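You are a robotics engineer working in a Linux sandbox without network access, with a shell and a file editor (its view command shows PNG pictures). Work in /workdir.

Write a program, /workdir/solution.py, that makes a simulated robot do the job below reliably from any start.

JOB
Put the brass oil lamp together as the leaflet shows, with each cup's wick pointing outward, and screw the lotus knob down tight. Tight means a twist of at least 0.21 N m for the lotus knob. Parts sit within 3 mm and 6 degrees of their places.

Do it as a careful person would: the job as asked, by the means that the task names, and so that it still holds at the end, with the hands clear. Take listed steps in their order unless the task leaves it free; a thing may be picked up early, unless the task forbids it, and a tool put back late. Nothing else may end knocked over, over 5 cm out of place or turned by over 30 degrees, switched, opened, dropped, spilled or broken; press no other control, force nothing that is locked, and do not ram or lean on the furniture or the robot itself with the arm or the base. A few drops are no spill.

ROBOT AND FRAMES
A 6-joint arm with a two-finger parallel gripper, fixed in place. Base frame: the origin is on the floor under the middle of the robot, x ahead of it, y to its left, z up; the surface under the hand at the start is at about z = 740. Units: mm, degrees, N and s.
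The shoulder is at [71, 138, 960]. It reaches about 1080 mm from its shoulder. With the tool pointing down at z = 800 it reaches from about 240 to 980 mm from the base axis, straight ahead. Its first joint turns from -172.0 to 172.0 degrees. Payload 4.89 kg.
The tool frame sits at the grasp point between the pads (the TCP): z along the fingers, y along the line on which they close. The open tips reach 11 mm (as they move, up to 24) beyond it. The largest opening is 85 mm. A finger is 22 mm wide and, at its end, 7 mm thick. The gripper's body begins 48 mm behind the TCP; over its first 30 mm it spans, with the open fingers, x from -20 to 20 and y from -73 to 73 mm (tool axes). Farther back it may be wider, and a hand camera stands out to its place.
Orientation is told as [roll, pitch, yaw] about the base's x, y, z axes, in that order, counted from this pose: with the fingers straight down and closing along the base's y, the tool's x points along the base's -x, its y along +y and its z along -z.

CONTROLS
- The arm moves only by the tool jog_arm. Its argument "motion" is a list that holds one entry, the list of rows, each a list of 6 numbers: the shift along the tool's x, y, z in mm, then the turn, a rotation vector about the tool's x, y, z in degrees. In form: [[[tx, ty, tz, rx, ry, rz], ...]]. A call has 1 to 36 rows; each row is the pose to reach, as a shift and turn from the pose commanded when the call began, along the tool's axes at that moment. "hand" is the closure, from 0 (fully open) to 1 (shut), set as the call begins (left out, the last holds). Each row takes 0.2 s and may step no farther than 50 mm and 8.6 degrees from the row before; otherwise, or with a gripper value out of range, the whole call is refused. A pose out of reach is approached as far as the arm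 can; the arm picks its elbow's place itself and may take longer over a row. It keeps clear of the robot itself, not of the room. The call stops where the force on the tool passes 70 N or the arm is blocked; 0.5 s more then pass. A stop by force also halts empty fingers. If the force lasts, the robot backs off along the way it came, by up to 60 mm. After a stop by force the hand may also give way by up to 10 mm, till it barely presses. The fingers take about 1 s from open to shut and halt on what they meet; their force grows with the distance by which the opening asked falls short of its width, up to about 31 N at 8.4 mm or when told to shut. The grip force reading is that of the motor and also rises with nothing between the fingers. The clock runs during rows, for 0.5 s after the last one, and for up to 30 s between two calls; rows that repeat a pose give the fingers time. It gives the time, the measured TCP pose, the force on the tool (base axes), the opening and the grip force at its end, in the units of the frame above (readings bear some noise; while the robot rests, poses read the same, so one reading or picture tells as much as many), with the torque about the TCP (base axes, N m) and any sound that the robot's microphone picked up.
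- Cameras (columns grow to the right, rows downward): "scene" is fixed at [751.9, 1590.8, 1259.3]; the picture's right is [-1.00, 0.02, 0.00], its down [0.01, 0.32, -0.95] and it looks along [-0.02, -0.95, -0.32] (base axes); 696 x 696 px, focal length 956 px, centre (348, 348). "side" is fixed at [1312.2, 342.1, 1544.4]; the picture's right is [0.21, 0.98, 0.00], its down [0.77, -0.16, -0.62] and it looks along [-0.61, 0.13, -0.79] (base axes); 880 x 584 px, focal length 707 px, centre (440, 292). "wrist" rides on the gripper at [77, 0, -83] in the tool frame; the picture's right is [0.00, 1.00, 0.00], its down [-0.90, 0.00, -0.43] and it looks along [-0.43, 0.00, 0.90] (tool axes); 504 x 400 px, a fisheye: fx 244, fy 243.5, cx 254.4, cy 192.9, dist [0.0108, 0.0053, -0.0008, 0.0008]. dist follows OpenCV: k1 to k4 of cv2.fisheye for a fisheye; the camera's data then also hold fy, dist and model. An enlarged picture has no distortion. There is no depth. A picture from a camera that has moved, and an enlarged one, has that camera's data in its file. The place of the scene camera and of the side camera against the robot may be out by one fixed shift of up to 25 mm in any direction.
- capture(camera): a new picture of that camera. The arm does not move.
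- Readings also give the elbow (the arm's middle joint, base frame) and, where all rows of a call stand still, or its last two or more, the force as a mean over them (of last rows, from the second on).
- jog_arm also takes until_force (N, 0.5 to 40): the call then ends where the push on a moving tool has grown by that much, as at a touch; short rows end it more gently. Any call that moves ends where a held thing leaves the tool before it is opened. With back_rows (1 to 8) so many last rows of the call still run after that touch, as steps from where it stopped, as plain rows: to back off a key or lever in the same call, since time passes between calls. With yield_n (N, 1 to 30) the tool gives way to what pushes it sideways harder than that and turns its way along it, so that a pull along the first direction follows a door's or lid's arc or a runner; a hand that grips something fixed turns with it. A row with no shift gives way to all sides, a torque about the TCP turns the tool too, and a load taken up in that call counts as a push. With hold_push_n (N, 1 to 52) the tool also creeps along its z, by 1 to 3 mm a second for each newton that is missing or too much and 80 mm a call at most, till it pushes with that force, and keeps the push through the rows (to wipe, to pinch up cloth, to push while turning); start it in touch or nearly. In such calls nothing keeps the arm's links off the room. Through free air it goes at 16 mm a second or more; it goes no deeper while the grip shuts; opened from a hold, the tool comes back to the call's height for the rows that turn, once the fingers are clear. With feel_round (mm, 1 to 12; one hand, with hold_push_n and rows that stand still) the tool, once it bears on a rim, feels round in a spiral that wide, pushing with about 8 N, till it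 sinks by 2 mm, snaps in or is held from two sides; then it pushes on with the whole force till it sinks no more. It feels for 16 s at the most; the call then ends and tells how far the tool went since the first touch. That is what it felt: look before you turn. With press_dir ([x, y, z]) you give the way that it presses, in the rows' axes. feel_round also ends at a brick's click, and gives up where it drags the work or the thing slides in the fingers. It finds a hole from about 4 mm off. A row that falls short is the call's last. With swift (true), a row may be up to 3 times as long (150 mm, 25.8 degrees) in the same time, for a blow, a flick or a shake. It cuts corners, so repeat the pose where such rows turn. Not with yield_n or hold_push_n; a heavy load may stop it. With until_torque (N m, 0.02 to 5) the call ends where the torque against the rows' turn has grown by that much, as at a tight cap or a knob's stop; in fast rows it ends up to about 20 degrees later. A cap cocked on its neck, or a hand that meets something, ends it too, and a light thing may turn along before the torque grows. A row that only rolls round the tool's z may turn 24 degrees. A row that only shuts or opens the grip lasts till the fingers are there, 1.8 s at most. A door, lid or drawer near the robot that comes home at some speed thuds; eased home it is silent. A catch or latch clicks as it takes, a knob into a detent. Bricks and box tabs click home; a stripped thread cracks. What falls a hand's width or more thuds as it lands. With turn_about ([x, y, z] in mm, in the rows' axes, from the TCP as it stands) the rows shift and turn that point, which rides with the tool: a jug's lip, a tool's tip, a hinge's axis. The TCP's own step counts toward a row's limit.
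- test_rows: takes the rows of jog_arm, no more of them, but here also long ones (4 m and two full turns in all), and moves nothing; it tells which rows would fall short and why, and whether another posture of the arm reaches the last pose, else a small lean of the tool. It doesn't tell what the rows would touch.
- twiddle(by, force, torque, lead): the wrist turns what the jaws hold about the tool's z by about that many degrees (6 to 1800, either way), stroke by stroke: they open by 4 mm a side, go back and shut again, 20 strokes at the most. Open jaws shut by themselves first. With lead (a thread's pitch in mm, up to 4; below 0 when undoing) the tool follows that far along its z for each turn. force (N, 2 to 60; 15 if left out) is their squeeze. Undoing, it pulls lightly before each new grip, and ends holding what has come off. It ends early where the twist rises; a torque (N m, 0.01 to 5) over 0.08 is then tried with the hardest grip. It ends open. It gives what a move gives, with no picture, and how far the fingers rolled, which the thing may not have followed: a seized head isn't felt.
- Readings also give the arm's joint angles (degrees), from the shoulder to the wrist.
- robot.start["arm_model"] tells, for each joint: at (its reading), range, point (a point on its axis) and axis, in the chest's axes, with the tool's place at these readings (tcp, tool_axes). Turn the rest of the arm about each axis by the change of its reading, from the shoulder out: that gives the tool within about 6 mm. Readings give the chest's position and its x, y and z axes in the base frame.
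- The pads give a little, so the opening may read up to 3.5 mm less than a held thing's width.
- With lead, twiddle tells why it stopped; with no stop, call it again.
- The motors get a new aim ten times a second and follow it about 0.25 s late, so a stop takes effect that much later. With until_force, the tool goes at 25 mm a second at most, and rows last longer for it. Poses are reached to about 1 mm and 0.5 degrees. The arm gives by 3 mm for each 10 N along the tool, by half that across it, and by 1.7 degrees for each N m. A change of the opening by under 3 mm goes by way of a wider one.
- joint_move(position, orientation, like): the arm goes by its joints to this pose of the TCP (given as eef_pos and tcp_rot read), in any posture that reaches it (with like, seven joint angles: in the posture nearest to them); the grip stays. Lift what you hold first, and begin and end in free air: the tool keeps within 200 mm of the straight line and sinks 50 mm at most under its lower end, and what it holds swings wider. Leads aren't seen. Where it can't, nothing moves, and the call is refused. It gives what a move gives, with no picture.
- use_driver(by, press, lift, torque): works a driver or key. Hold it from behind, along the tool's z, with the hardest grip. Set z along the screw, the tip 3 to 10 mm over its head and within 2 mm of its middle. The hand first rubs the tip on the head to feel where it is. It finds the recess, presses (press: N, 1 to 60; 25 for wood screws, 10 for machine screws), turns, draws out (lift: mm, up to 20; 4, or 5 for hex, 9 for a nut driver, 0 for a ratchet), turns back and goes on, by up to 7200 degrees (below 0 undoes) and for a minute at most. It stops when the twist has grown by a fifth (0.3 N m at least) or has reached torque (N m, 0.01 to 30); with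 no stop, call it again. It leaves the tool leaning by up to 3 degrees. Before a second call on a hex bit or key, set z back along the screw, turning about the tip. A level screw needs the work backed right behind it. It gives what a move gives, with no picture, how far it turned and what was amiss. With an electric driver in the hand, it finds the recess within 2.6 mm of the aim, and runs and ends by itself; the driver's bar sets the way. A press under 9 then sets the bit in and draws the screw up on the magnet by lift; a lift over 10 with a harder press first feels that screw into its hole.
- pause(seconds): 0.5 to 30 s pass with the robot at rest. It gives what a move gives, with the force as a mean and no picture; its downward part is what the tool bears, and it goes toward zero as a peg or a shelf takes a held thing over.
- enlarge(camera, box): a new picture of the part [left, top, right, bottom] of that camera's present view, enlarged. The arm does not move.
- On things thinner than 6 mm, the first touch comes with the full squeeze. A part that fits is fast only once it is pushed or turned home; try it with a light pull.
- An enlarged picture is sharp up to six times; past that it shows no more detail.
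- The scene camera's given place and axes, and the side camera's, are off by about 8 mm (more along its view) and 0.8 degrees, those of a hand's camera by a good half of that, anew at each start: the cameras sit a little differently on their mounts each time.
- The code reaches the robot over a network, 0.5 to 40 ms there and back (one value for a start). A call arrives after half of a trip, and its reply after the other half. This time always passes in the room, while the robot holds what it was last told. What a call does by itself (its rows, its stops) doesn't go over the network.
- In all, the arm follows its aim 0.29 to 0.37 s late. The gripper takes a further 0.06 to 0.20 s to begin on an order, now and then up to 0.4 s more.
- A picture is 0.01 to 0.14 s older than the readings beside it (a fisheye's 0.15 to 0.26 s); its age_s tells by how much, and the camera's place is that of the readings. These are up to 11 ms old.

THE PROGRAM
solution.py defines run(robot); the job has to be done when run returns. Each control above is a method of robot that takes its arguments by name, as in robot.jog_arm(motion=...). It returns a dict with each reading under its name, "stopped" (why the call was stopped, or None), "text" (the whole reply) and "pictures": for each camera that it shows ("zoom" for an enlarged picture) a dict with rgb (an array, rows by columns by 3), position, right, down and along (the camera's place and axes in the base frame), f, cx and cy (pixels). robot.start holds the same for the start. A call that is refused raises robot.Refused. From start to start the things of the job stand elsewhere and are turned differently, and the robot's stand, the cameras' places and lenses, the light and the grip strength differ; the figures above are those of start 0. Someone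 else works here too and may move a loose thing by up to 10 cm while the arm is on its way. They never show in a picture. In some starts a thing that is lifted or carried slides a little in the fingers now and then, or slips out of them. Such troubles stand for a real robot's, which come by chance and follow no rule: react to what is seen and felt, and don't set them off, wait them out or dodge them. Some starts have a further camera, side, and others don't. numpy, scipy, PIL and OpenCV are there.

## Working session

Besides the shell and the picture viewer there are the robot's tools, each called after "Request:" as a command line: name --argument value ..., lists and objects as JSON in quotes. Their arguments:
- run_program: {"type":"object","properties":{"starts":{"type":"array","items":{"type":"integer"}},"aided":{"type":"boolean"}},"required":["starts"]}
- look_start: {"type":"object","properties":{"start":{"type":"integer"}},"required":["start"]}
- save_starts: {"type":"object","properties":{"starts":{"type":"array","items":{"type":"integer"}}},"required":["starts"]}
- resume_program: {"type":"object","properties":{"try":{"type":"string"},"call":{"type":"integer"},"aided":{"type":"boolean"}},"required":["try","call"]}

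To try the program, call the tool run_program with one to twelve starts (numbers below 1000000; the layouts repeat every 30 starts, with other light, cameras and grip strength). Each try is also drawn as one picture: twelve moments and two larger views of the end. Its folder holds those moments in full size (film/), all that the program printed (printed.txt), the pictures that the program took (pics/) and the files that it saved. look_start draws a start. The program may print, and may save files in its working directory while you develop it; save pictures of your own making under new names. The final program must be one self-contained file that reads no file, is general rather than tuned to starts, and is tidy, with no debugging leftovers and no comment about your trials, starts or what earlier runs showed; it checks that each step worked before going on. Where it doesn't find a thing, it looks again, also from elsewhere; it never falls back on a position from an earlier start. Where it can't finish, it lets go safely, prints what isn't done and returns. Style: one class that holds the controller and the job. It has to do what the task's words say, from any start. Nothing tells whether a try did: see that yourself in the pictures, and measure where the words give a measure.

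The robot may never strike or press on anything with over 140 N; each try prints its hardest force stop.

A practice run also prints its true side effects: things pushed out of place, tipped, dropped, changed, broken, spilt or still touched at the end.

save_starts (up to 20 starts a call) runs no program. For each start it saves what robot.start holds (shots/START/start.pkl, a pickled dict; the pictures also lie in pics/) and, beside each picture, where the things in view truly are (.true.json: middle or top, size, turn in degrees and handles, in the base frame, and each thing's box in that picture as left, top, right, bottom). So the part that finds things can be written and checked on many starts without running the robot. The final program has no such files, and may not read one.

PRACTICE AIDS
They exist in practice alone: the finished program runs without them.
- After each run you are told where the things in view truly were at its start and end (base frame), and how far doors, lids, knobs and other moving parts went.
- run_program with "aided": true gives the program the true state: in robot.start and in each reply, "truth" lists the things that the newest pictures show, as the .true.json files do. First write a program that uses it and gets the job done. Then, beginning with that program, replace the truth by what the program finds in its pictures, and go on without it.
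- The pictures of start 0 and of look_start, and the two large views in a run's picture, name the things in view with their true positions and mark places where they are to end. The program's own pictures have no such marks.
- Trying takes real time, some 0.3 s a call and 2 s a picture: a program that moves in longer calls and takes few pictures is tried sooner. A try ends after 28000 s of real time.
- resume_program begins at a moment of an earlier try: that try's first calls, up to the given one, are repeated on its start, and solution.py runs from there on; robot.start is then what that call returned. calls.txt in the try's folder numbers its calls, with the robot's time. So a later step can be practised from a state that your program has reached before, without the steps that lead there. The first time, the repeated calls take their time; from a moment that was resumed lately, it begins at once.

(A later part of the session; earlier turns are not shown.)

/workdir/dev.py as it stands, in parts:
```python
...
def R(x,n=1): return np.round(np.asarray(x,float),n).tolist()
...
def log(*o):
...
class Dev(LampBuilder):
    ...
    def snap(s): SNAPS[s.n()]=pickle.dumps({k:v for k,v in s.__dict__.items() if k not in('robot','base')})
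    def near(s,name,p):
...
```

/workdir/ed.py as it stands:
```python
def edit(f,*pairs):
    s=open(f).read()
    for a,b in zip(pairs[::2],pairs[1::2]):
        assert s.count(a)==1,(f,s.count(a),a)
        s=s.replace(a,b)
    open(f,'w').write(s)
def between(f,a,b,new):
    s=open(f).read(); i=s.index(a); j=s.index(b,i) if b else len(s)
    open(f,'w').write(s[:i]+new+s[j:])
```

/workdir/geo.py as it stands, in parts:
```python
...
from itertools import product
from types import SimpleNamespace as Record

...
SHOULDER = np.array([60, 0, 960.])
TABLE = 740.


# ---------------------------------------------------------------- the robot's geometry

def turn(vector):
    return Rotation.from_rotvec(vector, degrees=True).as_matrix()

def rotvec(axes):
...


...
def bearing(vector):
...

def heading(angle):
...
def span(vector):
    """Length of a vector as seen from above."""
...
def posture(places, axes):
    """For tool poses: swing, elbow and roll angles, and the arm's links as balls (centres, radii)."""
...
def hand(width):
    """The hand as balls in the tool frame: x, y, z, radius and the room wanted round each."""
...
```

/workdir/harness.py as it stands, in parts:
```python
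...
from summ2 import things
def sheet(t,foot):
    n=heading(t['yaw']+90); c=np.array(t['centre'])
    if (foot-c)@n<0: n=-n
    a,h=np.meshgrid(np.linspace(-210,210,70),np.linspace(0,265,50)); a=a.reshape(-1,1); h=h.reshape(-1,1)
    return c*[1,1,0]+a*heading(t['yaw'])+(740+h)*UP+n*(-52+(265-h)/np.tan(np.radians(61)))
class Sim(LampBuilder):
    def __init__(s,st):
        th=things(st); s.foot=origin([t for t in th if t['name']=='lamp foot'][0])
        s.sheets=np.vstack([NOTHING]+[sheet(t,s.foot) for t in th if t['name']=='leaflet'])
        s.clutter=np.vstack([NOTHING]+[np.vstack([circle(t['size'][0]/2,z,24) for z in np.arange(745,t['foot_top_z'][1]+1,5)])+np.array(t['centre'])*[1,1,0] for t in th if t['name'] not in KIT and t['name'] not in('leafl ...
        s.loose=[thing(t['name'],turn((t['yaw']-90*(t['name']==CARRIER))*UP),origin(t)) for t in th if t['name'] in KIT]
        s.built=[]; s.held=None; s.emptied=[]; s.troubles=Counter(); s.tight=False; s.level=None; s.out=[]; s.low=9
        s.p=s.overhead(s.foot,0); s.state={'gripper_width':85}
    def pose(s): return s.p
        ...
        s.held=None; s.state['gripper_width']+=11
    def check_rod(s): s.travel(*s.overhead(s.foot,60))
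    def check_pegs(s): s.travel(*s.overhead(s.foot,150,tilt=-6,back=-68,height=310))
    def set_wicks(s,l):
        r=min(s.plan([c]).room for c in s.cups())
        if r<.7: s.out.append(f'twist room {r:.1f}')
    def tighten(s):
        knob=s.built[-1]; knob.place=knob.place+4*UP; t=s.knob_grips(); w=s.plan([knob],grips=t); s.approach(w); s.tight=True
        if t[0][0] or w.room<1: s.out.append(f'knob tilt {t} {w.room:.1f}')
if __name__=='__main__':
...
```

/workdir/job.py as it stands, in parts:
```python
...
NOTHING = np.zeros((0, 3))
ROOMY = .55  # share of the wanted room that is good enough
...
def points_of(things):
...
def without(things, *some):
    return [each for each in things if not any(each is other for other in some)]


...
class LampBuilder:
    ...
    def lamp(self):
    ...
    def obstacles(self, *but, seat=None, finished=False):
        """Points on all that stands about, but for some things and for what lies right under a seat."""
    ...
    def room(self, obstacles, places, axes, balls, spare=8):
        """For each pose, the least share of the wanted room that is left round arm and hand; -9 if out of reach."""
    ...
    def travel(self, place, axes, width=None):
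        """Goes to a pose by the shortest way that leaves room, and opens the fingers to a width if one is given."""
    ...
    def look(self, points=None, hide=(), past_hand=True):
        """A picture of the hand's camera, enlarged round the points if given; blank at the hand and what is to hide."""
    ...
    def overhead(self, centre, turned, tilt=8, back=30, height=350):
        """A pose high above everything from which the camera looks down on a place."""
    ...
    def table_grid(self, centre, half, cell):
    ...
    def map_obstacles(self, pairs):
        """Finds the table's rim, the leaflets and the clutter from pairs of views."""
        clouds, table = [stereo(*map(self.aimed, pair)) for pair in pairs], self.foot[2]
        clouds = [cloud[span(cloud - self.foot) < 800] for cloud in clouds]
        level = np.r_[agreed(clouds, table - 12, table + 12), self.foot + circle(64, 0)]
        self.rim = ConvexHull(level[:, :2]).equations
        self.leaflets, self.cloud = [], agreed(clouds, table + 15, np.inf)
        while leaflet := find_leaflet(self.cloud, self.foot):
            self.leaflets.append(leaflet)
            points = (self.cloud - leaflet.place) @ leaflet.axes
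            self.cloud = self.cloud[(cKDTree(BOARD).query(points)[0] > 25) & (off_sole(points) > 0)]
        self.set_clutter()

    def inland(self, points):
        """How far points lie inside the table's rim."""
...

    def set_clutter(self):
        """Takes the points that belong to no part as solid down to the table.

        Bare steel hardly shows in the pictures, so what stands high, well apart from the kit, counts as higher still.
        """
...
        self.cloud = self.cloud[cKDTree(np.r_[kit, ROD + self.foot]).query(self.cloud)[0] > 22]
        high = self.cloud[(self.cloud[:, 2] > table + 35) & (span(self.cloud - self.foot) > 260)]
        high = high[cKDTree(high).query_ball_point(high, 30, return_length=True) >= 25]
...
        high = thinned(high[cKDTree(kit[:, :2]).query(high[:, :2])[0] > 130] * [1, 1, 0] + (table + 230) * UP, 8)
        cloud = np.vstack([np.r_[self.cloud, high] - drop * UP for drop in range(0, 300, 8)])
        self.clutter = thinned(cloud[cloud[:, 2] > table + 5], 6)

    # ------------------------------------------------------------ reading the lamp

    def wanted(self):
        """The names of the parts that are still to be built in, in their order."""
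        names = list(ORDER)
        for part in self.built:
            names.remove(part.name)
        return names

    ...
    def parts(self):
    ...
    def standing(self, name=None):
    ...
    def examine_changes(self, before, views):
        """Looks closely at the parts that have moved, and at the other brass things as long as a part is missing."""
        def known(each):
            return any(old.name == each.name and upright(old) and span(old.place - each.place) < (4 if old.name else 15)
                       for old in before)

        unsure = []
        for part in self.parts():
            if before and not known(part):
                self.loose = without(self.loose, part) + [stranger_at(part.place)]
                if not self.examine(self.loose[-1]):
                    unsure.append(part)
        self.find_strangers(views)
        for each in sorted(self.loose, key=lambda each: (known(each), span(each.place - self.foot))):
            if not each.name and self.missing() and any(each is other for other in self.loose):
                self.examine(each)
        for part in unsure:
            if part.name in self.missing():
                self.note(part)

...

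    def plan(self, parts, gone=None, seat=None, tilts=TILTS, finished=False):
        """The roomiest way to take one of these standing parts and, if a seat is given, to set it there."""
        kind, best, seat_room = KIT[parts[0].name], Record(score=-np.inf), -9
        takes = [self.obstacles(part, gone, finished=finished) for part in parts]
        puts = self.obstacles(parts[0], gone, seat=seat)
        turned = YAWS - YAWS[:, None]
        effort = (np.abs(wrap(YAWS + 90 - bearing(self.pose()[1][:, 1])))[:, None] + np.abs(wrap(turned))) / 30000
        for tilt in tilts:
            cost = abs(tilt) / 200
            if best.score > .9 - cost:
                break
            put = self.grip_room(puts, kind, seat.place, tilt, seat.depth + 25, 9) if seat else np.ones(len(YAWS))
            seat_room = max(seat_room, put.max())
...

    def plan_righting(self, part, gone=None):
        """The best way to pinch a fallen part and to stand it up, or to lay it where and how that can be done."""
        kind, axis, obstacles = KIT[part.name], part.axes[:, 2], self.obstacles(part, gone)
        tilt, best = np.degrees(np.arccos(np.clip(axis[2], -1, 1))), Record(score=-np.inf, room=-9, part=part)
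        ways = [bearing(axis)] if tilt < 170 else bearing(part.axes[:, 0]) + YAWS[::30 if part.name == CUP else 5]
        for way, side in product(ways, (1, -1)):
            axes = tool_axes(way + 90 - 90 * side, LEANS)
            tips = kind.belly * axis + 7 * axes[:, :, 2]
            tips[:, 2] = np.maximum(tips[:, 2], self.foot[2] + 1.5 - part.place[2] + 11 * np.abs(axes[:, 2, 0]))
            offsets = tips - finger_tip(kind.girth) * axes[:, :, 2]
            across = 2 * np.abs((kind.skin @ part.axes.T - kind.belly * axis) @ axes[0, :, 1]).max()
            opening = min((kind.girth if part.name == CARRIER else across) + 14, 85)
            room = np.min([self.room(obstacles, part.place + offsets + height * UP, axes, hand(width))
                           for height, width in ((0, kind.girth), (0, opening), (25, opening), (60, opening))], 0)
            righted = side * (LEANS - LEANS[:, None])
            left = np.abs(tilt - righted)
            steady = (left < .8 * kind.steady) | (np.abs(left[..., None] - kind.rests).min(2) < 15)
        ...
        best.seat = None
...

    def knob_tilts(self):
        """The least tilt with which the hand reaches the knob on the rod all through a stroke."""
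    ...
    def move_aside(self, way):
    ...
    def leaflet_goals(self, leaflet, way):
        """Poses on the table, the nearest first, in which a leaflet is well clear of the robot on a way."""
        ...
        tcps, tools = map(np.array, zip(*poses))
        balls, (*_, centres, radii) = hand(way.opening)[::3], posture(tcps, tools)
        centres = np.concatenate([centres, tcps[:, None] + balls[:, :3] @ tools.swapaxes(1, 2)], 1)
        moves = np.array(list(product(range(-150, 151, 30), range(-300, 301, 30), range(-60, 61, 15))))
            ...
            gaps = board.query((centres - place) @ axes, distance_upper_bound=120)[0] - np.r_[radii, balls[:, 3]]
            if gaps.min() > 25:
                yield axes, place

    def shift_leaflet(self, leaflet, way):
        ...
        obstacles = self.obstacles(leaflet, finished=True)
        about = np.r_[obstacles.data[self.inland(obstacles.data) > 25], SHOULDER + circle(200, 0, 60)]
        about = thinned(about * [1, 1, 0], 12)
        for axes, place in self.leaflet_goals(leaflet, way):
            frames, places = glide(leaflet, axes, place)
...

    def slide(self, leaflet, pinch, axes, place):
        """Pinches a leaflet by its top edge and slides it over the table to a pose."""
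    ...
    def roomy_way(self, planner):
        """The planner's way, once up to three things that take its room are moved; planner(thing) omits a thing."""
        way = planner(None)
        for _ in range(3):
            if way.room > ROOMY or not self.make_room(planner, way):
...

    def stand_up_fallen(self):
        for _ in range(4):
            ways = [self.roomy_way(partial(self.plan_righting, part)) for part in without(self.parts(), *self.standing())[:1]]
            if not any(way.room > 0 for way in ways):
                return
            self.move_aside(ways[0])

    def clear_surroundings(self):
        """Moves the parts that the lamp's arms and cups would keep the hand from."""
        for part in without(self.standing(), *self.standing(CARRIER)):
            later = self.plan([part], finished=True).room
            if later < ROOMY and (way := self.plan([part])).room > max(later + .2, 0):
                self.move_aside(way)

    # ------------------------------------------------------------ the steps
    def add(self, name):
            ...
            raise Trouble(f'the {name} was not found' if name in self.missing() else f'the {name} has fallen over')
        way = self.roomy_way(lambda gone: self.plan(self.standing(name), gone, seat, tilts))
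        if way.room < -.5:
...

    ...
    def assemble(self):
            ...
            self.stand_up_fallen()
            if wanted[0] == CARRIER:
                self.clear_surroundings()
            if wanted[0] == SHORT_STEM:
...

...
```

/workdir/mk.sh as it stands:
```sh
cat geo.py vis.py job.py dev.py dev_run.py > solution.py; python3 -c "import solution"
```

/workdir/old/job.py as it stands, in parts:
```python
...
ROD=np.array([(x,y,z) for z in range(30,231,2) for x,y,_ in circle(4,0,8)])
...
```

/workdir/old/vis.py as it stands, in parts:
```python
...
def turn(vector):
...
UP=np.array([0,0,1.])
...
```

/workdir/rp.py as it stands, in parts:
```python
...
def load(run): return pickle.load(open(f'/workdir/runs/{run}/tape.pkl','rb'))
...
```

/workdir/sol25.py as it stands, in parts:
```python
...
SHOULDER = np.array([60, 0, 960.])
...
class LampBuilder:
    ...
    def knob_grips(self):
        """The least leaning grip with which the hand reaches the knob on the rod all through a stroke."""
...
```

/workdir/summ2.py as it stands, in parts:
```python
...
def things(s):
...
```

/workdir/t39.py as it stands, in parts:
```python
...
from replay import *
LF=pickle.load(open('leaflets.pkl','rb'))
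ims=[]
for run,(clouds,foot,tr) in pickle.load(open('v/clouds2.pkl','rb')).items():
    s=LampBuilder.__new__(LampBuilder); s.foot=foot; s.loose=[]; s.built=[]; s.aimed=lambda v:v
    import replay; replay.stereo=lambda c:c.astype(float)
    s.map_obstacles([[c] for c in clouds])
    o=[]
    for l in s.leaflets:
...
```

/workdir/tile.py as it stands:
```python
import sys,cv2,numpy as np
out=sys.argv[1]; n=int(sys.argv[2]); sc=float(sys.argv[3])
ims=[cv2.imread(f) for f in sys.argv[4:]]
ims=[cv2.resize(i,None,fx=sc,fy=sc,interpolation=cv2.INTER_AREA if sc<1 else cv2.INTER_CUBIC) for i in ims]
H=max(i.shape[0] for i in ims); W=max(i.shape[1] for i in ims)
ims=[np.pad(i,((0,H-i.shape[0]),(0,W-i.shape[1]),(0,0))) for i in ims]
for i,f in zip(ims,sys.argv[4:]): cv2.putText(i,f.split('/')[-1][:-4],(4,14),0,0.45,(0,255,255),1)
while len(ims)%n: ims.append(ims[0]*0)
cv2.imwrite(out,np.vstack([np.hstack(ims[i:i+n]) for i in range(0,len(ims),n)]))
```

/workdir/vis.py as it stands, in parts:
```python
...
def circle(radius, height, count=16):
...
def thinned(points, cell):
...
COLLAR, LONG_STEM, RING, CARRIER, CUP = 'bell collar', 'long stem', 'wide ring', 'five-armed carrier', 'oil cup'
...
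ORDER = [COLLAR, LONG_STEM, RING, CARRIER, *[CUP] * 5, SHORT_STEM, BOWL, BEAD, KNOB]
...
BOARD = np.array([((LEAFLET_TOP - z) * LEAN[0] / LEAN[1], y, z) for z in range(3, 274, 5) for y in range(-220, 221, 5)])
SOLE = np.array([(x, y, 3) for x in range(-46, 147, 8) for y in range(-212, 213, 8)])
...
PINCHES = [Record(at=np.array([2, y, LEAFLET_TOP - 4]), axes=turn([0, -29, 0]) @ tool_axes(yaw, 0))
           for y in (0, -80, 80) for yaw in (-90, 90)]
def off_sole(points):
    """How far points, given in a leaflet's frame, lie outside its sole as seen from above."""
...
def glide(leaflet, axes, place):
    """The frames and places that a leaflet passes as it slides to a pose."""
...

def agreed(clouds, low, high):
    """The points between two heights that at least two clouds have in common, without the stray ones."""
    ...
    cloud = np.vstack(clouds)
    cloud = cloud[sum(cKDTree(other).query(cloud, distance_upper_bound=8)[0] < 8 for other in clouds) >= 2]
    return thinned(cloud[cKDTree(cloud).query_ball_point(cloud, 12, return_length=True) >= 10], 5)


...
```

View /workdir/v/a.png

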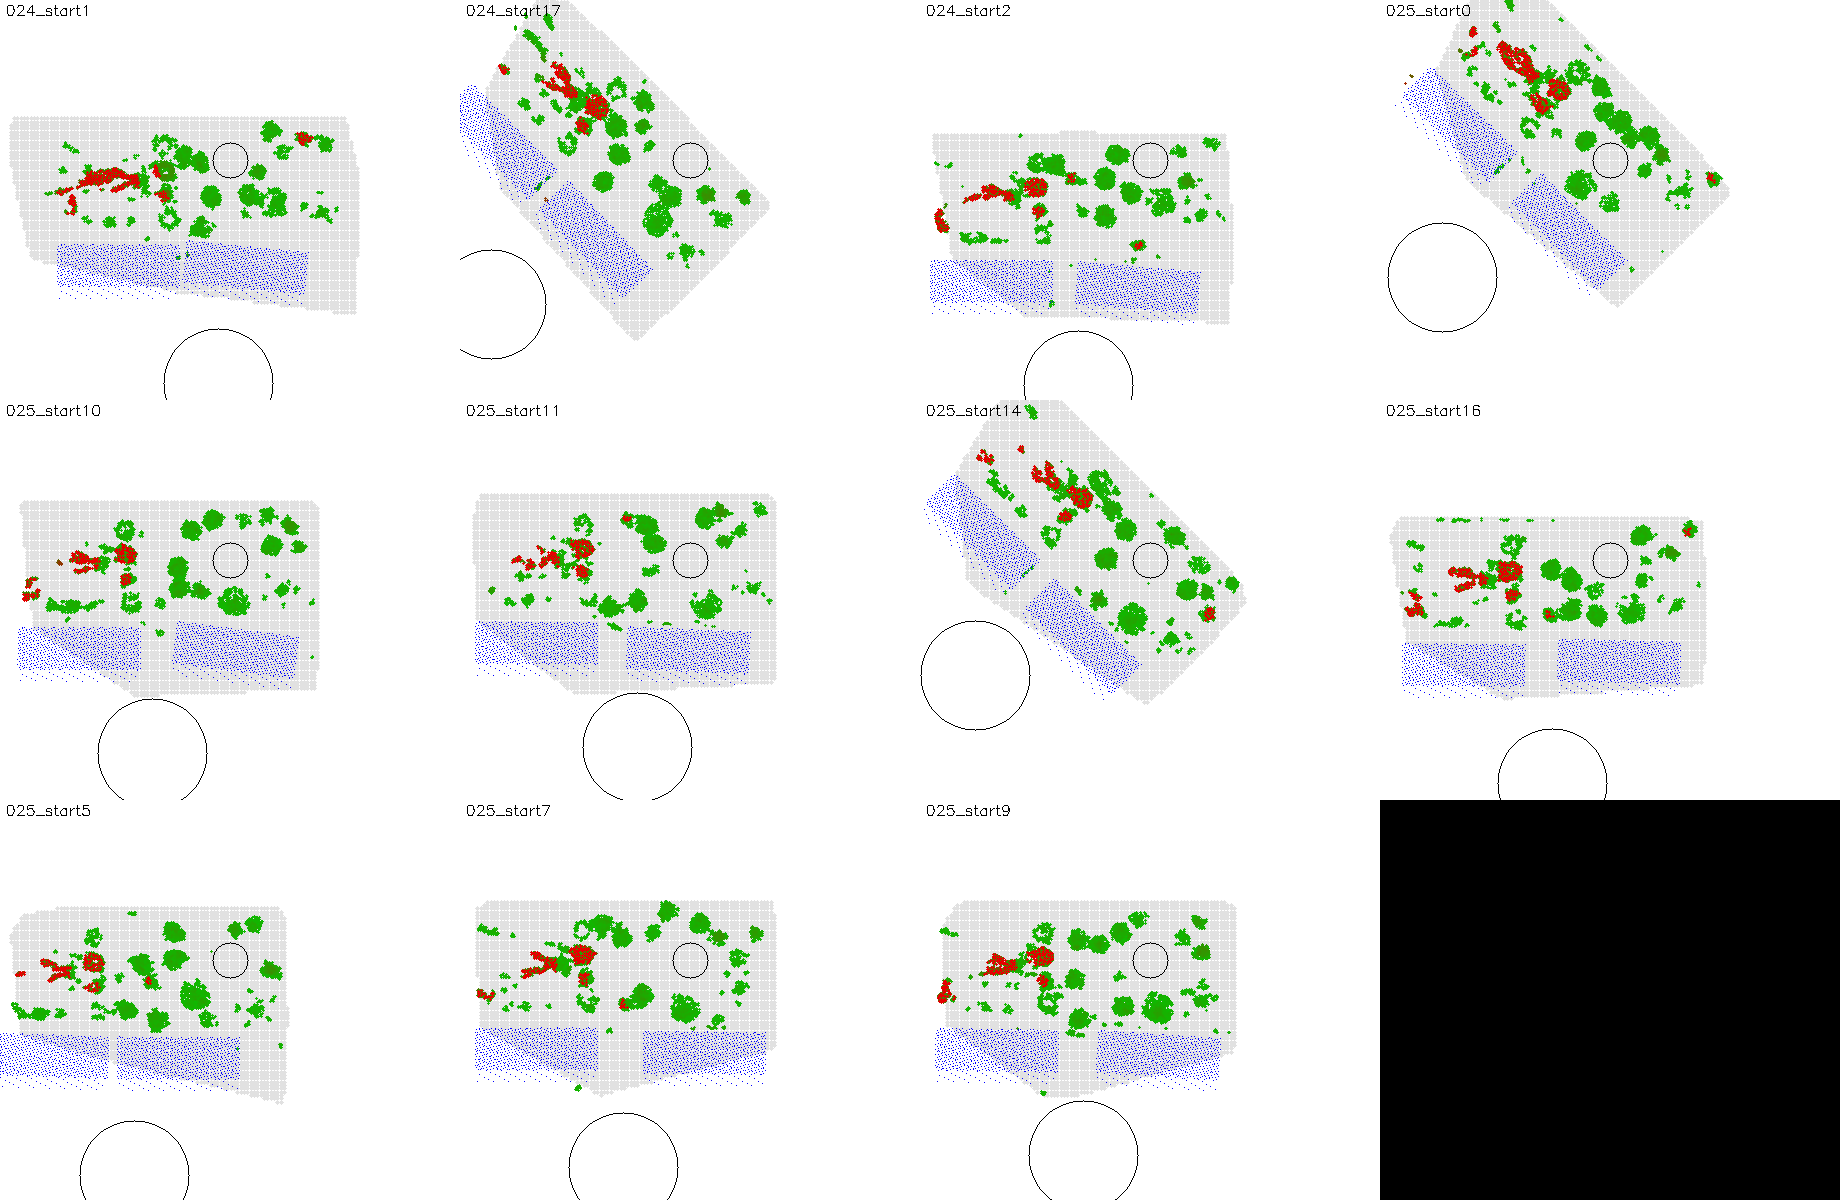

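```bash
cd /workdir && python3 - <<'E'
from ed import *
edit('job.py','''        level = np.r_[agreed(clouds, table - 12, table + 12), self.foot + circle(64, 0)]
        self.rim = ConvexHull(level[:, :2]).equations
''','',
'''(off_sole(points) > 0)]
''','''(off_sole(points) > 0)]
        on_table = np.r_[agreed(clouds, table - 12, table + 12), points_of(self.lamp() + self.leaflets)]
        self.rim = ConvexHull(on_table[:, :2]).equations
''',
'''.query(self.cloud)[0] > 22]
''','''.query(self.cloud)[0] > 22]
        self.cloud = crowded(self.cloud, 20, 10)
''',
'''        high = self.cloud[(self.cloud[:, 2] > table + 35) & (span(self.cloud - self.foot) > 260)]
        high = high[cKDTree(high).query_ball_point(high, 30, return_length=True) >= 25]
''','''        high = crowded(self.cloud[(self.cloud[:, 2] > table + 35) & (span(self.cloud - self.foot) > 260)], 30, 25)
''')
edit('vis.py','''    cloud = cloud[sum(cKDTree(other).query(cloud, distance_upper_bound=8)[0] < 8 for other in clouds) >= 2]
    return thinned(cloud[cKDTree(cloud).query_ball_point(cloud, 12, return_length=True) >= 10], 5)
''','''    votes = sum(cKDTree(other).query(cloud, distance_upper_bound=8)[0] < 8 for other in clouds)
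    return thinned(crowded(cloud[votes >= 2], 12, 10), 5)
''','''def agreed''','''def crowded(points, radius, count):
    """The points that have so many neighbours within a radius."""
    return points[cKDTree(points).query_ball_point(points, radius, return_length=True) >= count]


def agreed''')
edit('job.py','''            ways = [self.roomy_way(partial(self.plan_righting, part)) for part in without(self.parts(), *self.standing())[:1]]
            if not any(way.room > 0 for way in ways):
                return
            self.move_aside(ways[0])
''','''            fallen = without(self.parts(), *self.standing())
            if not fallen:
                return
            easiest = max(fallen, key=lambda part: self.plan_righting(part).score)
            if (way := self.roomy_way(partial(self.plan_righting, easiest))).room < 0:
                return
            self.move_aside(way)
''')
# harness with the real maps where there are some
s=open('harness.py').read()
i=s.index('def sheet'); j=s.index('class Sim')
s=s[:i]+'''LF=pickle.load(open('leaflets.pkl','rb'))
MAPS={int(k.split('start')[1]):v for k,v in pickle.load(open('v/clouds2.pkl','rb')).items()}
def sheet(t,foot):
    n=heading(t['yaw']+90); c=np.array(t['centre'])
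    if (foot-c)@n<0: n=-n
    return Record(name='leaflet',axes=turn(bearing(n)*UP),place=c*[1,1,0]+740*UP-52*n,skin=np.r_[BOARD,SOLE])
'''+s[j:]
s=s.replace('''        s.sheets=np.vstack([NOTHING]+[sheet(t,s.foot) for t in th if t['name']=='leaflet'])
''','''        s.leaflets=[sheet(t,s.foot) for t in LF[st%30]]; s.slid=[]
''')
s=s.replace('''        s.p=s.overhead(s.foot,0)''','''        s.rim=ConvexHull(np.r_[points_of(s.loose+s.leaflets),s.clutter][:,:2]).equations; s.rim[:,2]-=15
        if st in MAPS:
            import replay; replay.stereo=lambda c:c.astype(float); s.aimed=lambda v:v; s.map_obstacles([[c] for c in MAPS[st][0]])
        s.p=s.overhead(s.foot,0)''')
s=s.replace('''    def check_rod(s)''','''    def slide(s,l,pinch,axes,place):
        s.out.append(f'SLIDE {np.round((place-l.place)@l.axes)[:2]} {rotvec(axes@l.axes.T)[2]:.0f} pinch {pinch.at[1]} inland {s.inland((place+64*axes[:,0])[None])[0]:.0f}')
        s.travel(l.place+l.axes@pinch.at+70*UP,l.axes@pinch.axes,70); l.axes,l.place=axes,place; s.p=(place+axes@pinch.at+70*UP,axes@pinch.axes)
    def shift_leaflet(s,l,way):
        t=time.time(); r=super().shift_leaflet(l,way); s.out.append(f'({r} {time.time()-t:.0f}s)'); return r
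    def check_rod(s)''')
s=s.replace("t=s.knob_grips(); w=s.plan([knob],grips=t)","t=s.knob_tilts(); w=s.plan([knob],tilts=t)").replace("if t[0][0] or","if t[0] or")
open('harness.py','w').write(s)
E
(python3 harness.py 0 2 5 26 > h1.txt 2>&1 &  python3 harness.py 16 11 14 28 > h2.txt 2>&1; wait); cat h1.txt h2.txt
```

```text
0 r736 73s aside top bowl 131; aside lotus knob 217; oil cup r901 room 0.95 t6; (False 1s); TROUBLE there is no room to take the short stem
2 r852 37s SLIDE [ -30. -120.] 0 pinch 0 inland 83; (True 0s); SLIDE [ 30. 120.] 0 pinch 0 inland 118; twist room -0.1
5 r848 47s (False 1s); bell collar r999 room -0.21 t42; (path 0.8); short stem r953 room 0.94 t28; aside short stem 357; twist room -0.1
26 r827 35s SLIDE [ -0. -30.] -30 pinch 0 inland 116; (True 0s); SLIDE [-15.  26.] 30 pinch 0 inland 125; twist room 0.1
16 r832 46s TROUBLE there is no room to take the oil cup
11 r701 43s SLIDE [  30. -120.] 15 pinch 0 inland 148; (True 0s); top bowl r568 room 0.90 t-6; SLIDE [  2. 124.] -15 pinch 0 inland 130
14 r754 55s SLIDE [ -30. -150.] 0 pinch 0 inland 83; (True 0s); aside small bead 194; aside oil cup 163; SLIDE [ 30. 150.] 0 pinch 0 inland 122
28 r739 38s SLIDE [-30. -90.] 0 pinch 0 inland 95; (True 0s); oil cup r782 room 0.91 t-0; oil cup r902 room 0.89 t-0; SLIDE [30. 90.] 0 pinch 0 inland 125
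```

```bash
cd /workdir && cat > t40.py <<'E'
from harness import *
import cv2
class D(Sim):
    def shift_leaflet(s,l,way):
        ob=s.obstacles(l,finished=True)
        about=thinned(np.r_[ob.data[s.inland(ob.data)>25],SHOULDER+circle(200,0,60)]*[1,1,0],12)
        G=list(s.leaflet_goals(l,way)); print('goals',len(G))
        for axes,place in G[:8]:
            fr,pl=glide(l,axes,place); g=off_sole((about-pl[:,None])@fr); d=g-np.minimum(g[0]-2,20); i,j=np.unravel_index(d.argmin(),d.shape)
            print(np.round((place-l.place)@l.axes)[:2],round(rotvec(axes@l.axes.T)[2]),'sweep',round(d.min()),np.round(about[j]),[round(s.room(ob,pl+fr@p.at,fr@p.axes,hand(70)).min(),1) for p in PINCHES])
        draw(s,way,G[:1]); return super().shift_leaflet(l,way)
    def make_room(s,planner,way):
        print('make_room',way.part.name,np.round(way.part.place),round(way.room,2),round(way.seat_room,2),[round(planner(l).room,2) for l in s.leaflets]); draw(s,way,[])
        return super().make_room(planner,way)
IM={}
def draw(s,way,G):
    im=np.full((600,640,3),255,np.uint8); px=lambda p:(int(330+(p[0]-s.foot[0])/2),int(200-(p[1]-s.foot[1])/2))
    g=s.table_grid(s.foot,800,8).reshape(-1,3)
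    for p in g[s.inland(g)>0]: cv2.circle(im,px(p),3,(235,235,235),-1)
    for p in s.clutter: cv2.circle(im,px(p),1,(0,160,0),-1)
    for p in points_of(s.leaflets)[::7]: cv2.circle(im,px(p),0,(255,0,0),-1)
    for a,b in G:
        for p in (BOARD@a.T+b)[::7]: cv2.circle(im,px(p),0,(0,0,255),-1)
    for p in points_of(s.loose+s.lamp()): cv2.circle(im,px(p),0,(0,180,220),-1)
    P=(way.part.place+way.offset)[None]; A=way.axes[None]; *_,c,r=posture(P,A); b=hand(way.opening)
    for p,q in zip(np.r_[c[0],P[0]+b[:,:3]@A[0].T],np.r_[r,b[:,3]]): cv2.circle(im,px(p),int(q/2),(120,120,120),1)
    cv2.circle(im,px(SHOULDER),100,(0,0,0),1); cv2.imwrite(f'v/d{st}.png',im)
for st in map(int,sys.argv[1:]):
    s=D(st)
    try: s.assemble()
    except Trouble as e: print(e)
    print(st,s.out)
E
(python3 t40.py 0 > h1.txt 2>&1 &  python3 t40.py 16 5 > h2.txt 2>&1; wait); cat h1.txt h2.txt; python3 tile.py v/a.png 3 1 v/d0.png v/d16.png v/d5.png
```

```text
make_room short stem [1025.  357.  740.] -1.13 1.0 [np.float64(-1.13), np.float64(1.0)]
goals 31
[ -30. -240.] 30 sweep -58 [741.  26.   0.] [np.float64(2.0), np.float64(-9.0), np.float64(2.0), np.float64(-9.0), np.float64(2.0), np.float64(-9.0)]
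[ -30. -180.] 45 sweep -64 [737.  32.   0.] [np.float64(2.0), np.float64(-9.0), np.float64(2.0), np.float64(-9.0), np.float64(2.0), np.float64(-9.0)]
[   0. -210.] 45 sweep -102 [741.  26.   0.] [np.float64(2.0), np.float64(-9.0), np.float64(2.0), np.float64(-9.0), np.float64(2.0), np.float64(-9.0)]
[ -30. -210.] 45 sweep -81 [741.  26.   0.] [np.float64(2.0), np.float64(-9.0), np.float64(2.0), np.float64(-9.0), np.float64(2.0), np.float64(-9.0)]
[ -30. -270.] 30 sweep -55 [741.  26.   0.] [np.float64(2.0), np.float64(-9.0), np.float64(2.0), np.float64(-9.0), np.float64(2.0), np.float64(-9.0)]
[  -0. -240.] 45 sweep -96 [741.  26.   0.] [np.float64(2.0), np.float64(-9.0), np.float64(2.0), np.float64(-9.0), np.float64(2.0), np.float64(-9.0)]
[ -30. -240.] 45 sweep -79 [741.  26.   0.] [np.float64(2.0), np.float64(-9.0), np.float64(2.0), np.float64(-9.0), np.float64(2.0), np.float64(-9.0)]
[  30. -240.] 45 sweep -115 [741.  26.   0.] [np.float64(2.0), np.float64(-9.0), np.float64(2.0), np.float64(-9.0), np.float64(2.0), np.float64(-9.0)]
there is no room to take the short stem
0 ['aside top bowl 131', 'aside lotus knob 217', 'oil cup r901 room 0.95 t6', '(False 2s)']
make_room oil cup [386. 893. 740.] -1.8 1.0 [np.float64(-1.8), np.float64(-1.8)]
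there is no room to take the oil cup
16 []
make_room bell collar [488. 903. 740.] -0.21 1.0 [np.float64(1.0), np.float64(-0.21)]
goals 132
[ -90. -150.] 15 sweep -19 [178. 162.   0.] [np.float64(2.0), np.float64(-9.0), np.float64(2.0), np.float64(-9.0), np.float64(2.0), np.float64(-9.0)]
[ -90. -180.] 15 sweep -7 [178. 162.   0.] [np.float64(2.0), np.float64(-9.0), np.float64(2.0), np.float64(-9.0), np.float64(2.0), np.float64(-9.0)]
[ -90. -210.] 15 sweep -17 [585. 461.   0.] [np.float64(2.0), np.float64(-9.0), np.float64(2.0), np.float64(-9.0), np.float64(2.0), np.float64(-9.0)]
[ -60. -240.] 15 sweep -42 [585. 461.   0.] [np.float64(2.0), np.float64(-9.0), np.float64(2.0), np.float64(-9.0), np.float64(2.0), np.float64(-9.0)]
[ -60. -210.] 30 sweep -9 [585. 461.   0.] [np.float64(2.0), np.float64(-9.0), np.float64(2.0), np.float64(-9.0), np.float64(2.0), np.float64(-9.0)]
[120. 150.] 30 sweep -117 [158. 545.   0.] [np.float64(2.0), np.float64(2.0), np.float64(2.0), np.float64(2.0), np.float64(2.0), np.float64(2.0)]
[150. 150.] 15 sweep -117 [126. 555.   0.] [np.float64(2.0), np.float64(2.0), np.float64(2.0), np.float64(2.0), np.float64(2.0), np.float64(2.0)]
[ -90. -240.] 15 sweep -22 [585. 461.   0.] [np.float64(2.0), np.float64(-9.0), np.float64(2.0), np.float64(-9.0), np.float64(2.0), np.float64(-9.0)]
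5 ['(False 1s)', 'bell collar r999 room -0.21 t42', '(path 0.8)', 'short stem r953 room 0.94 t28', 'aside short stem 357', 'twist room -0.1']
```

View /workdir/v/a.png

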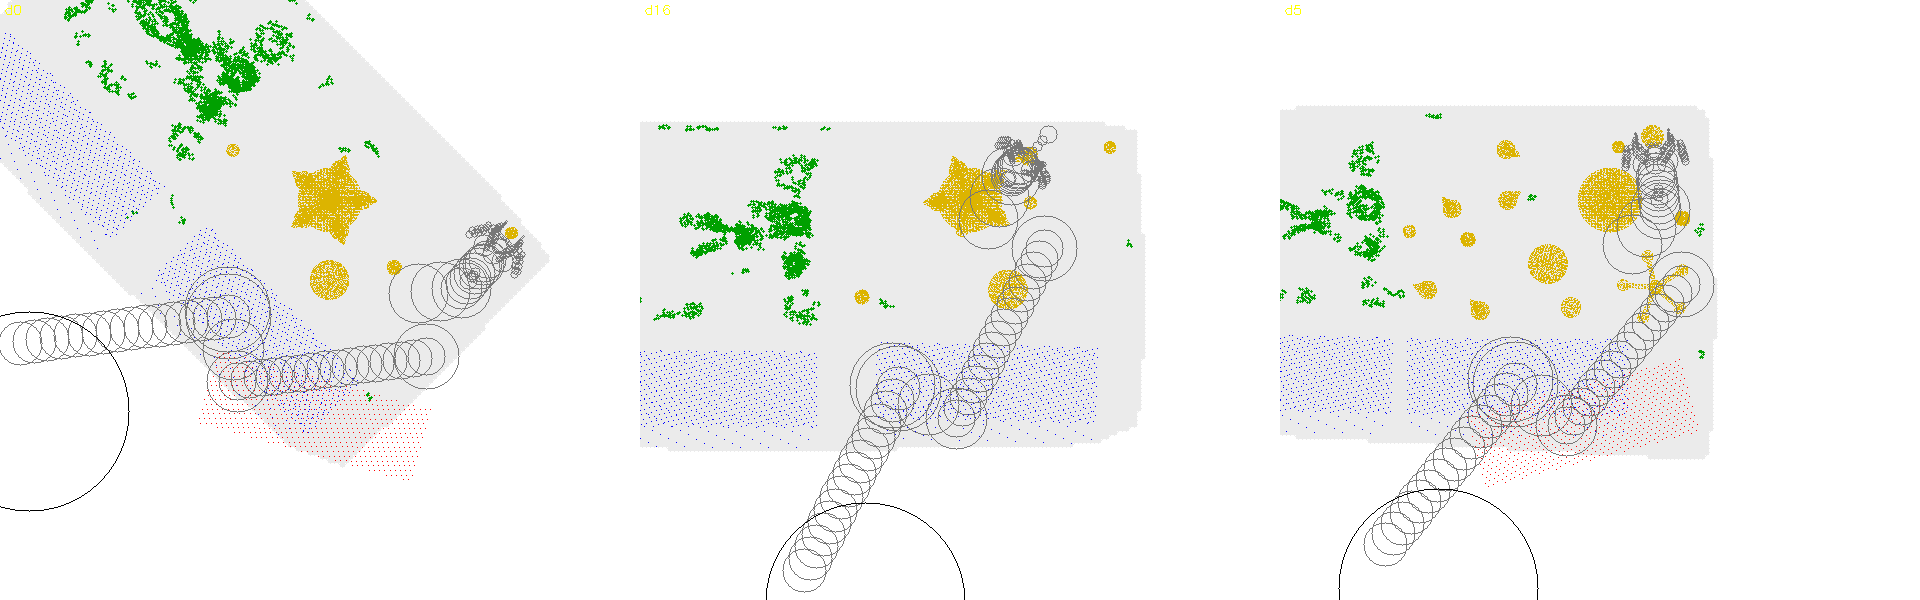

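```bash
cd /workdir && cat > t41.py <<'E'
from harness import *
from scipy.sparse.csgraph import connected_components
for st in MAPS:
    s=Sim(st); c=s.cloud; t=cKDTree(c); n,l=connected_components(t.sparse_distance_matrix(t,12))
    th=[x for x in things(st)]
    o=[]
    for k in range(n):
        q=c[l==k]; m=q.mean(0)
        if span(m-s.foot)<480: o.append(f'{len(q)}/{q[:,2].max()-740:.0f}@{span(m-s.foot):.0f}')
    print(st,*sorted(o,key=lambda x:-int(x.split('/')[0])))
E
python3 t41.py
```

```text
1 1923/176@407 766/70@237 470/81@263 172/25@305 164/31@246 42/26@419 35/25@244 16/24@382 14/28@107 13/33@399 10/18@374 10/26@412 10/19@244 6/24@318 5/21@249 5/39@307 4/19@220 1/19@259
17 2860/114@443 188/30@370 182/28@441 19/22@327 10/20@206
2 1209/101@478 369/75@437 277/34@406 63/28@465 57/30@473 13/29@425 13/30@364
0 2926/126@367 364/38@332 169/30@317 33/31@134 28/164@407 21/23@234 19/24@447 19/28@411 14/20@448 13/21@315 13/24@104 12/33@297 12/25@400 11/20@366 8/18@396
10 1266/89@438 412/78@377 268/34@391 228/35@389 24/30@364 18/28@369 18/24@333 14/23@332
11 1521/76@416 164/35@405 99/26@390 56/26@362 15/19@363 12/28@283 8/37@244
14 1766/125@395 457/83@340 452/37@326 211/30@368 27/38@280 21/23@357 10/30@130 10/22@232 10/26@140 6/19@446 3/18@135
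16 1814/109@425 450/82@371 265/35@351 141/34@407 20/23@269 18/24@406 13/22@470 13/21@378 10/20@321 10/19@332
5 29/26@467 27/28@387 18/29@156 14/23@191 12/25@359
7 1662/94@446 453/76@383 179/43@401 158/28@397 22/27@385 16/24@288 13/40@254 7/23@253
9 1380/80@445 679/77@387 254/34@391 71/31@378 27/38@431 23/25@227 22/23@292 17/26@257 10/29@285 7/18@339
```

```bash
cd /workdir && python3 - <<'E'
from ed import *
between('job.py','    def set_clutter','    # ------------------------------------------------------------ reading the lamp','''    def set_clutter(self):
        """Takes the points that belong to no part, low specks apart, as solid down to the table.

        Bare steel hardly shows in the pictures, so what stands high, well apart from the kit, counts as higher still.
        """
        table, kit = self.foot[2], points_of(self.lamp() + self.parts())
        self.cloud = self.cloud[cKDTree(np.r_[kit, ROD + self.foot]).query(self.cloud)[0] > 22]
        solid = np.r_[self.cloud[self.cloud[:, 2] > table + 45], crowded(self.cloud, 30, 40)]
        high = crowded(self.cloud[(self.cloud[:, 2] > table + 35) & (span(self.cloud - self.foot) > 260)], 30, 25)
        kit = np.array([self.foot, *(part.place for part in self.standing())])
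        high = thinned(high[cKDTree(kit[:, :2]).query(high[:, :2])[0] > 130] * [1, 1, 0] + (table + 230) * UP, 8)
        solid = np.vstack([np.r_[solid, high] - drop * UP for drop in range(0, 300, 8)])
        self.clutter = thinned(solid[solid[:, 2] > table + 5], 6)

''')
edit('geo.py','from types import SimpleNamespace as Record','from types import SimpleNamespace',
'''TABLE = 740.
''','''TABLE = 740.


class Record(SimpleNamespace):
    """A bundle of named values that equals only itself."""
    __eq__, __ne__ = object.__eq__, object.__ne__
''')
edit('job.py',
"if not any(each is other for other in some)]","if each not in some]",
"and any(each is other for other in self.loose):","and each in self.loose:",
"def plan(self, parts, gone=None, seat=None,","def plan(self, parts, *gone, seat=None,",
"self.obstacles(part, gone, finished=finished)","self.obstacles(part, *gone, finished=finished)",
"self.obstacles(parts[0], gone, seat=seat)","self.obstacles(parts[0], *gone, seat=seat)",
"def plan_righting(self, part, gone=None):","def plan_righting(self, part, *gone):",
"self.obstacles(part, gone)\n","self.obstacles(part, *gone)\n",
"lambda gone: self.plan(self.standing(name), gone, seat, tilts)","lambda *gone: self.plan(self.standing(name), *gone, seat=seat, tilts=tilts)",
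"        way = planner(None)\n        for","        way = planner()\n        for",
"            way = planner(None)\n","            way = planner()\n",
'''            later = self.plan([part], finished=True).room
            if later < ROOMY and (way := self.plan([part])).room > max(later + .2, 0):
                self.move_aside(way)
''','''            if part in self.loose and (later := self.plan([part], *self.leaflets, finished=True).room) < ROOMY:
                if self.plan([part], *self.leaflets).room > max(later + .2, 0):
                    if (way := self.roomy_way(partial(self.plan, [part]))).room > 0:
                        self.move_aside(way)
''',
'''        about = np.r_[obstacles.data[self.inland(obstacles.data) > 25], SHOULDER + circle(200, 0, 60)]
        about = thinned(about * [1, 1, 0], 12)
''','''        about = thinned(obstacles.data * [1, 1, 0], 12)
''',
'''        balls, (*_, centres, radii) = hand(way.opening)[::3], posture(tcps, tools)
''','''        balls, (*_, centres, radii) = hand(way.opening)[::3], posture(tcps, tools)
''',
'''            if gaps.min() > 25:
''','''            if gaps.min() > 25 and board.query((SHOULDER - place) @ axes)[0] > 230:
''')
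s=open('t40.py').read().replace("np.r_[ob.data[s.inland(ob.data)>25],SHOULDER+circle(200,0,60)]","ob.data").replace("[round(s.room(ob,pl+fr@p.at,fr@p.axes,hand(70)).min(),1) for p in PINCHES]","np.round([s.room(ob,pl+fr@p.at,fr@p.axes,hand(70)).min() for p in PINCHES],1)").replace("G[:8]","G[:3]")
open('t40.py','w').write(s)
E
(python3 t40.py 0 5 > h1.txt 2>&1 &  python3 t40.py 16 > h2.txt 2>&1; wait); cat h1.txt h2.txt; python3 tile.py v/a.png 3 1 v/d0.png v/d16.png v/d5.png
```

```text
make_room short stem [1025.  357.  740.] -1.13 1.0 [np.float64(-1.13), np.float64(1.0)]
goals 31
[ -30. -240.] 30 sweep 8 [524. 306.   0.] [ 2. -9.  2. -9.  2. -9.]
[ -30. -180.] 45 sweep 8 [524. 306.   0.] [ 2. -9.  2. -9.  2. -9.]
[   0. -210.] 45 sweep 8 [524. 306.   0.] [ 2. -9.  2. -9.  2. -9.]
0 ['aside lotus knob 217', 'oil cup r901 room 0.95 t6', 'SLIDE [ -30. -240.] 30 pinch 0 inland 66', '(True 1s)', 'SLIDE [146. 193.] -30 pinch 0 inland 116']
make_room bell collar [488. 903. 740.] -0.21 1.0 [np.float64(1.0), np.float64(-0.21)]
goals 130
[ -90. -180.] 15 sweep 15 [472. 531.   0.] [ 2. -9.  2. -9.  2. -9.]
[ -90. -210.] 15 sweep 15 [472. 531.   0.] [ 2. -9.  2. -9.  2. -9.]
[ -60. -240.] 15 sweep 13 [472. 531.   0.] [ 2. -9.  2. -9.  2. -9.]
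5 ['SLIDE [ -90. -180.] 15 pinch 0 inland 53', '(True 0s)', 'aside short stem 315', 'SLIDE [134. 151.] -15 pinch 0 inland 137', 'twist room -0.1']
make_room oil cup [386. 893. 740.] -0.19 1.0 [np.float64(0.07), np.float64(-0.19)]
goals 284
[-30.   0.] 15 sweep 31 [471. 584.   0.] [ 2. -9.  2. -9.  2. -9.]
[-30. -30.] 15 sweep 32 [546. 586.   0.] [ 2. -9.  2. -9.  2. -9.]
[-60. -30.] 0 sweep 42 [223. 581.   0.] [ 2.  2.  2. -9.  2.  2.]
make_room oil cup [386. 893. 740.] 0.07 1.0 [np.float64(0.07), np.float64(0.07)]
make_room short stem [549. 910. 740.] -2.36 1.0 [np.float64(1.0), np.float64(-2.36)]
goals 27
[ -60. -180.] 30 sweep 63 [353. 588.   0.] [ 2. -9.  2. -9.  2. -9.]
[ -60. -210.] 30 sweep 63 [353. 588.   0.] [ 2. -9.  2. -9.  2. -9.]
[ -30. -240.] 30 sweep 61 [353. 588.   0.] [ 2. -9.  2. -9.  2. -9.]
16 ['SLIDE [-30.   0.] 15 pinch 0 inland 89', '(True 0s)', 'oil cup r951 room 0.07 t42', '(path 0.4)', '(path 0.7)', 'aside oil cup 389', 'SLIDE [ -60. -180.] 30 pinch 0 inland 53', '(True 0s)', 'small bead r864 room 0.88 t-0', 'SLIDE [142. 126.] -30 pinch 0 inland 89', 'SLIDE [29. -8.] -15 pinch 0 inland 120', 'twist room -0.1']
```

View /workdir/v/a.png

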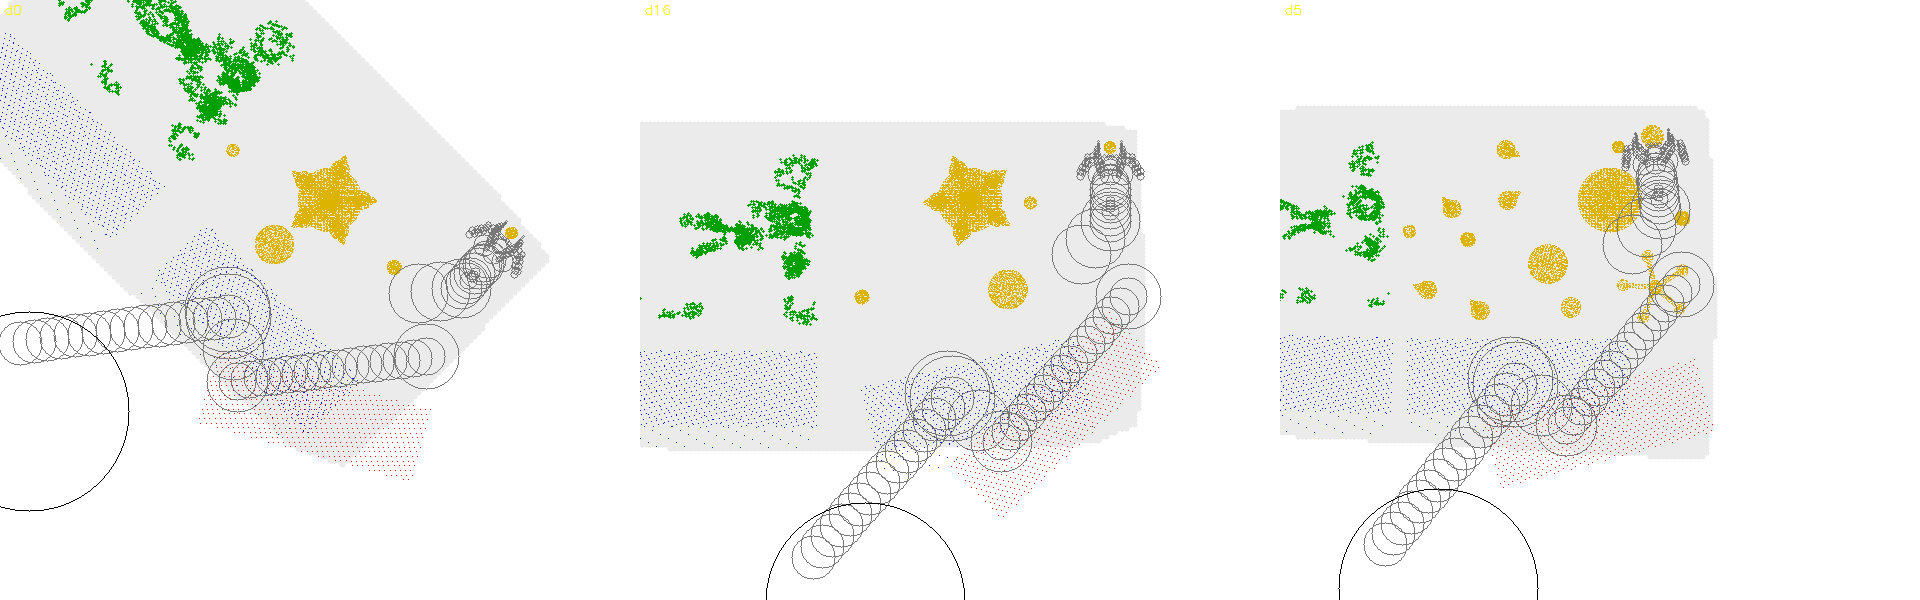

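```bash
cd /workdir && python3 - <<'E'
from ed import *
edit('job.py',"for part in without(self.standing(), *self.standing(CARRIER)):","for part in [part for part in self.standing() if ORDER.index(part.name) > ORDER.index(CARRIER)]:",
"            if wanted[0] == CARRIER:\n","            if wanted[0] in (COLLAR, CARRIER):\n")
edit('harness.py',"s.out.append(f'twist room {r:.1f}')","s.out.append(f'twist{len(l)} room {r:.1f}')")
edit('dev.py','''    def check_pegs(s):''','''    def slide(s,l,pinch,axes,place):
        s.snap(); log('SLIDE',R((place-l.place)@l.axes,0),R(rotvec(axes@l.axes.T)[2],0),'pinch',pinch.at[1])
        try: super().slide(l,pinch,axes,place)
        finally:
            s.look(); t=s.near('leaflet',l.place+52*l.axes[:,0]+133*UP); log('slid',R(l.place+52*l.axes[:,0],0),R(bearing(l.axes[:,1]),0),t and (t['centre'],t['yaw'],t['tilt']))
    def check_pegs(s):''')
E
(python3 harness.py 16 0 > h1.txt 2>&1 &  python3 harness.py 5 7 > h2.txt 2>&1; wait); cat h1.txt h2.txt
```

```text
16 r832 53s SLIDE [-30.   0.] 15 pinch 0 inland 89; (True 0s); oil cup r951 room 0.56 t48; (path 0.6); (path 0.6); aside oil cup 389; SLIDE [ -60. -180.] 30 pinch 0 inland 53; (True 0s); small bead r864 room 0.88 t-0; SLIDE [142. 126.] -30 pinch 0 inland 89; SLIDE [29. -8.] -15 pinch 0 inland 120; twist4 room -0.1
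0 r736 65s aside lotus knob 217; oil cup r901 room 0.95 t6; SLIDE [ -30. -240.] 30 pinch 0 inland 66; (True 1s); SLIDE [146. 193.] -30 pinch 0 inland 116
5 r848 38s aside short stem 357; SLIDE [ -90. -180.] 0 pinch 0 inland 56; (True 1s); SLIDE [ 90. 180.] 0 pinch 0 inland 137; twist4 room -0.1
7 r785 50s aside oil cup 293; SLIDE [-0. 60.] 0 pinch 0 inland 127; (True 0s); oil cup r946 room 0.92 t28; SLIDE [  0. -60.] 0 pinch 0 inland 134
```

```bash
cd /workdir && sh mk.sh && cp solution.py old/sol_027.py
```

```text
(no output)
```

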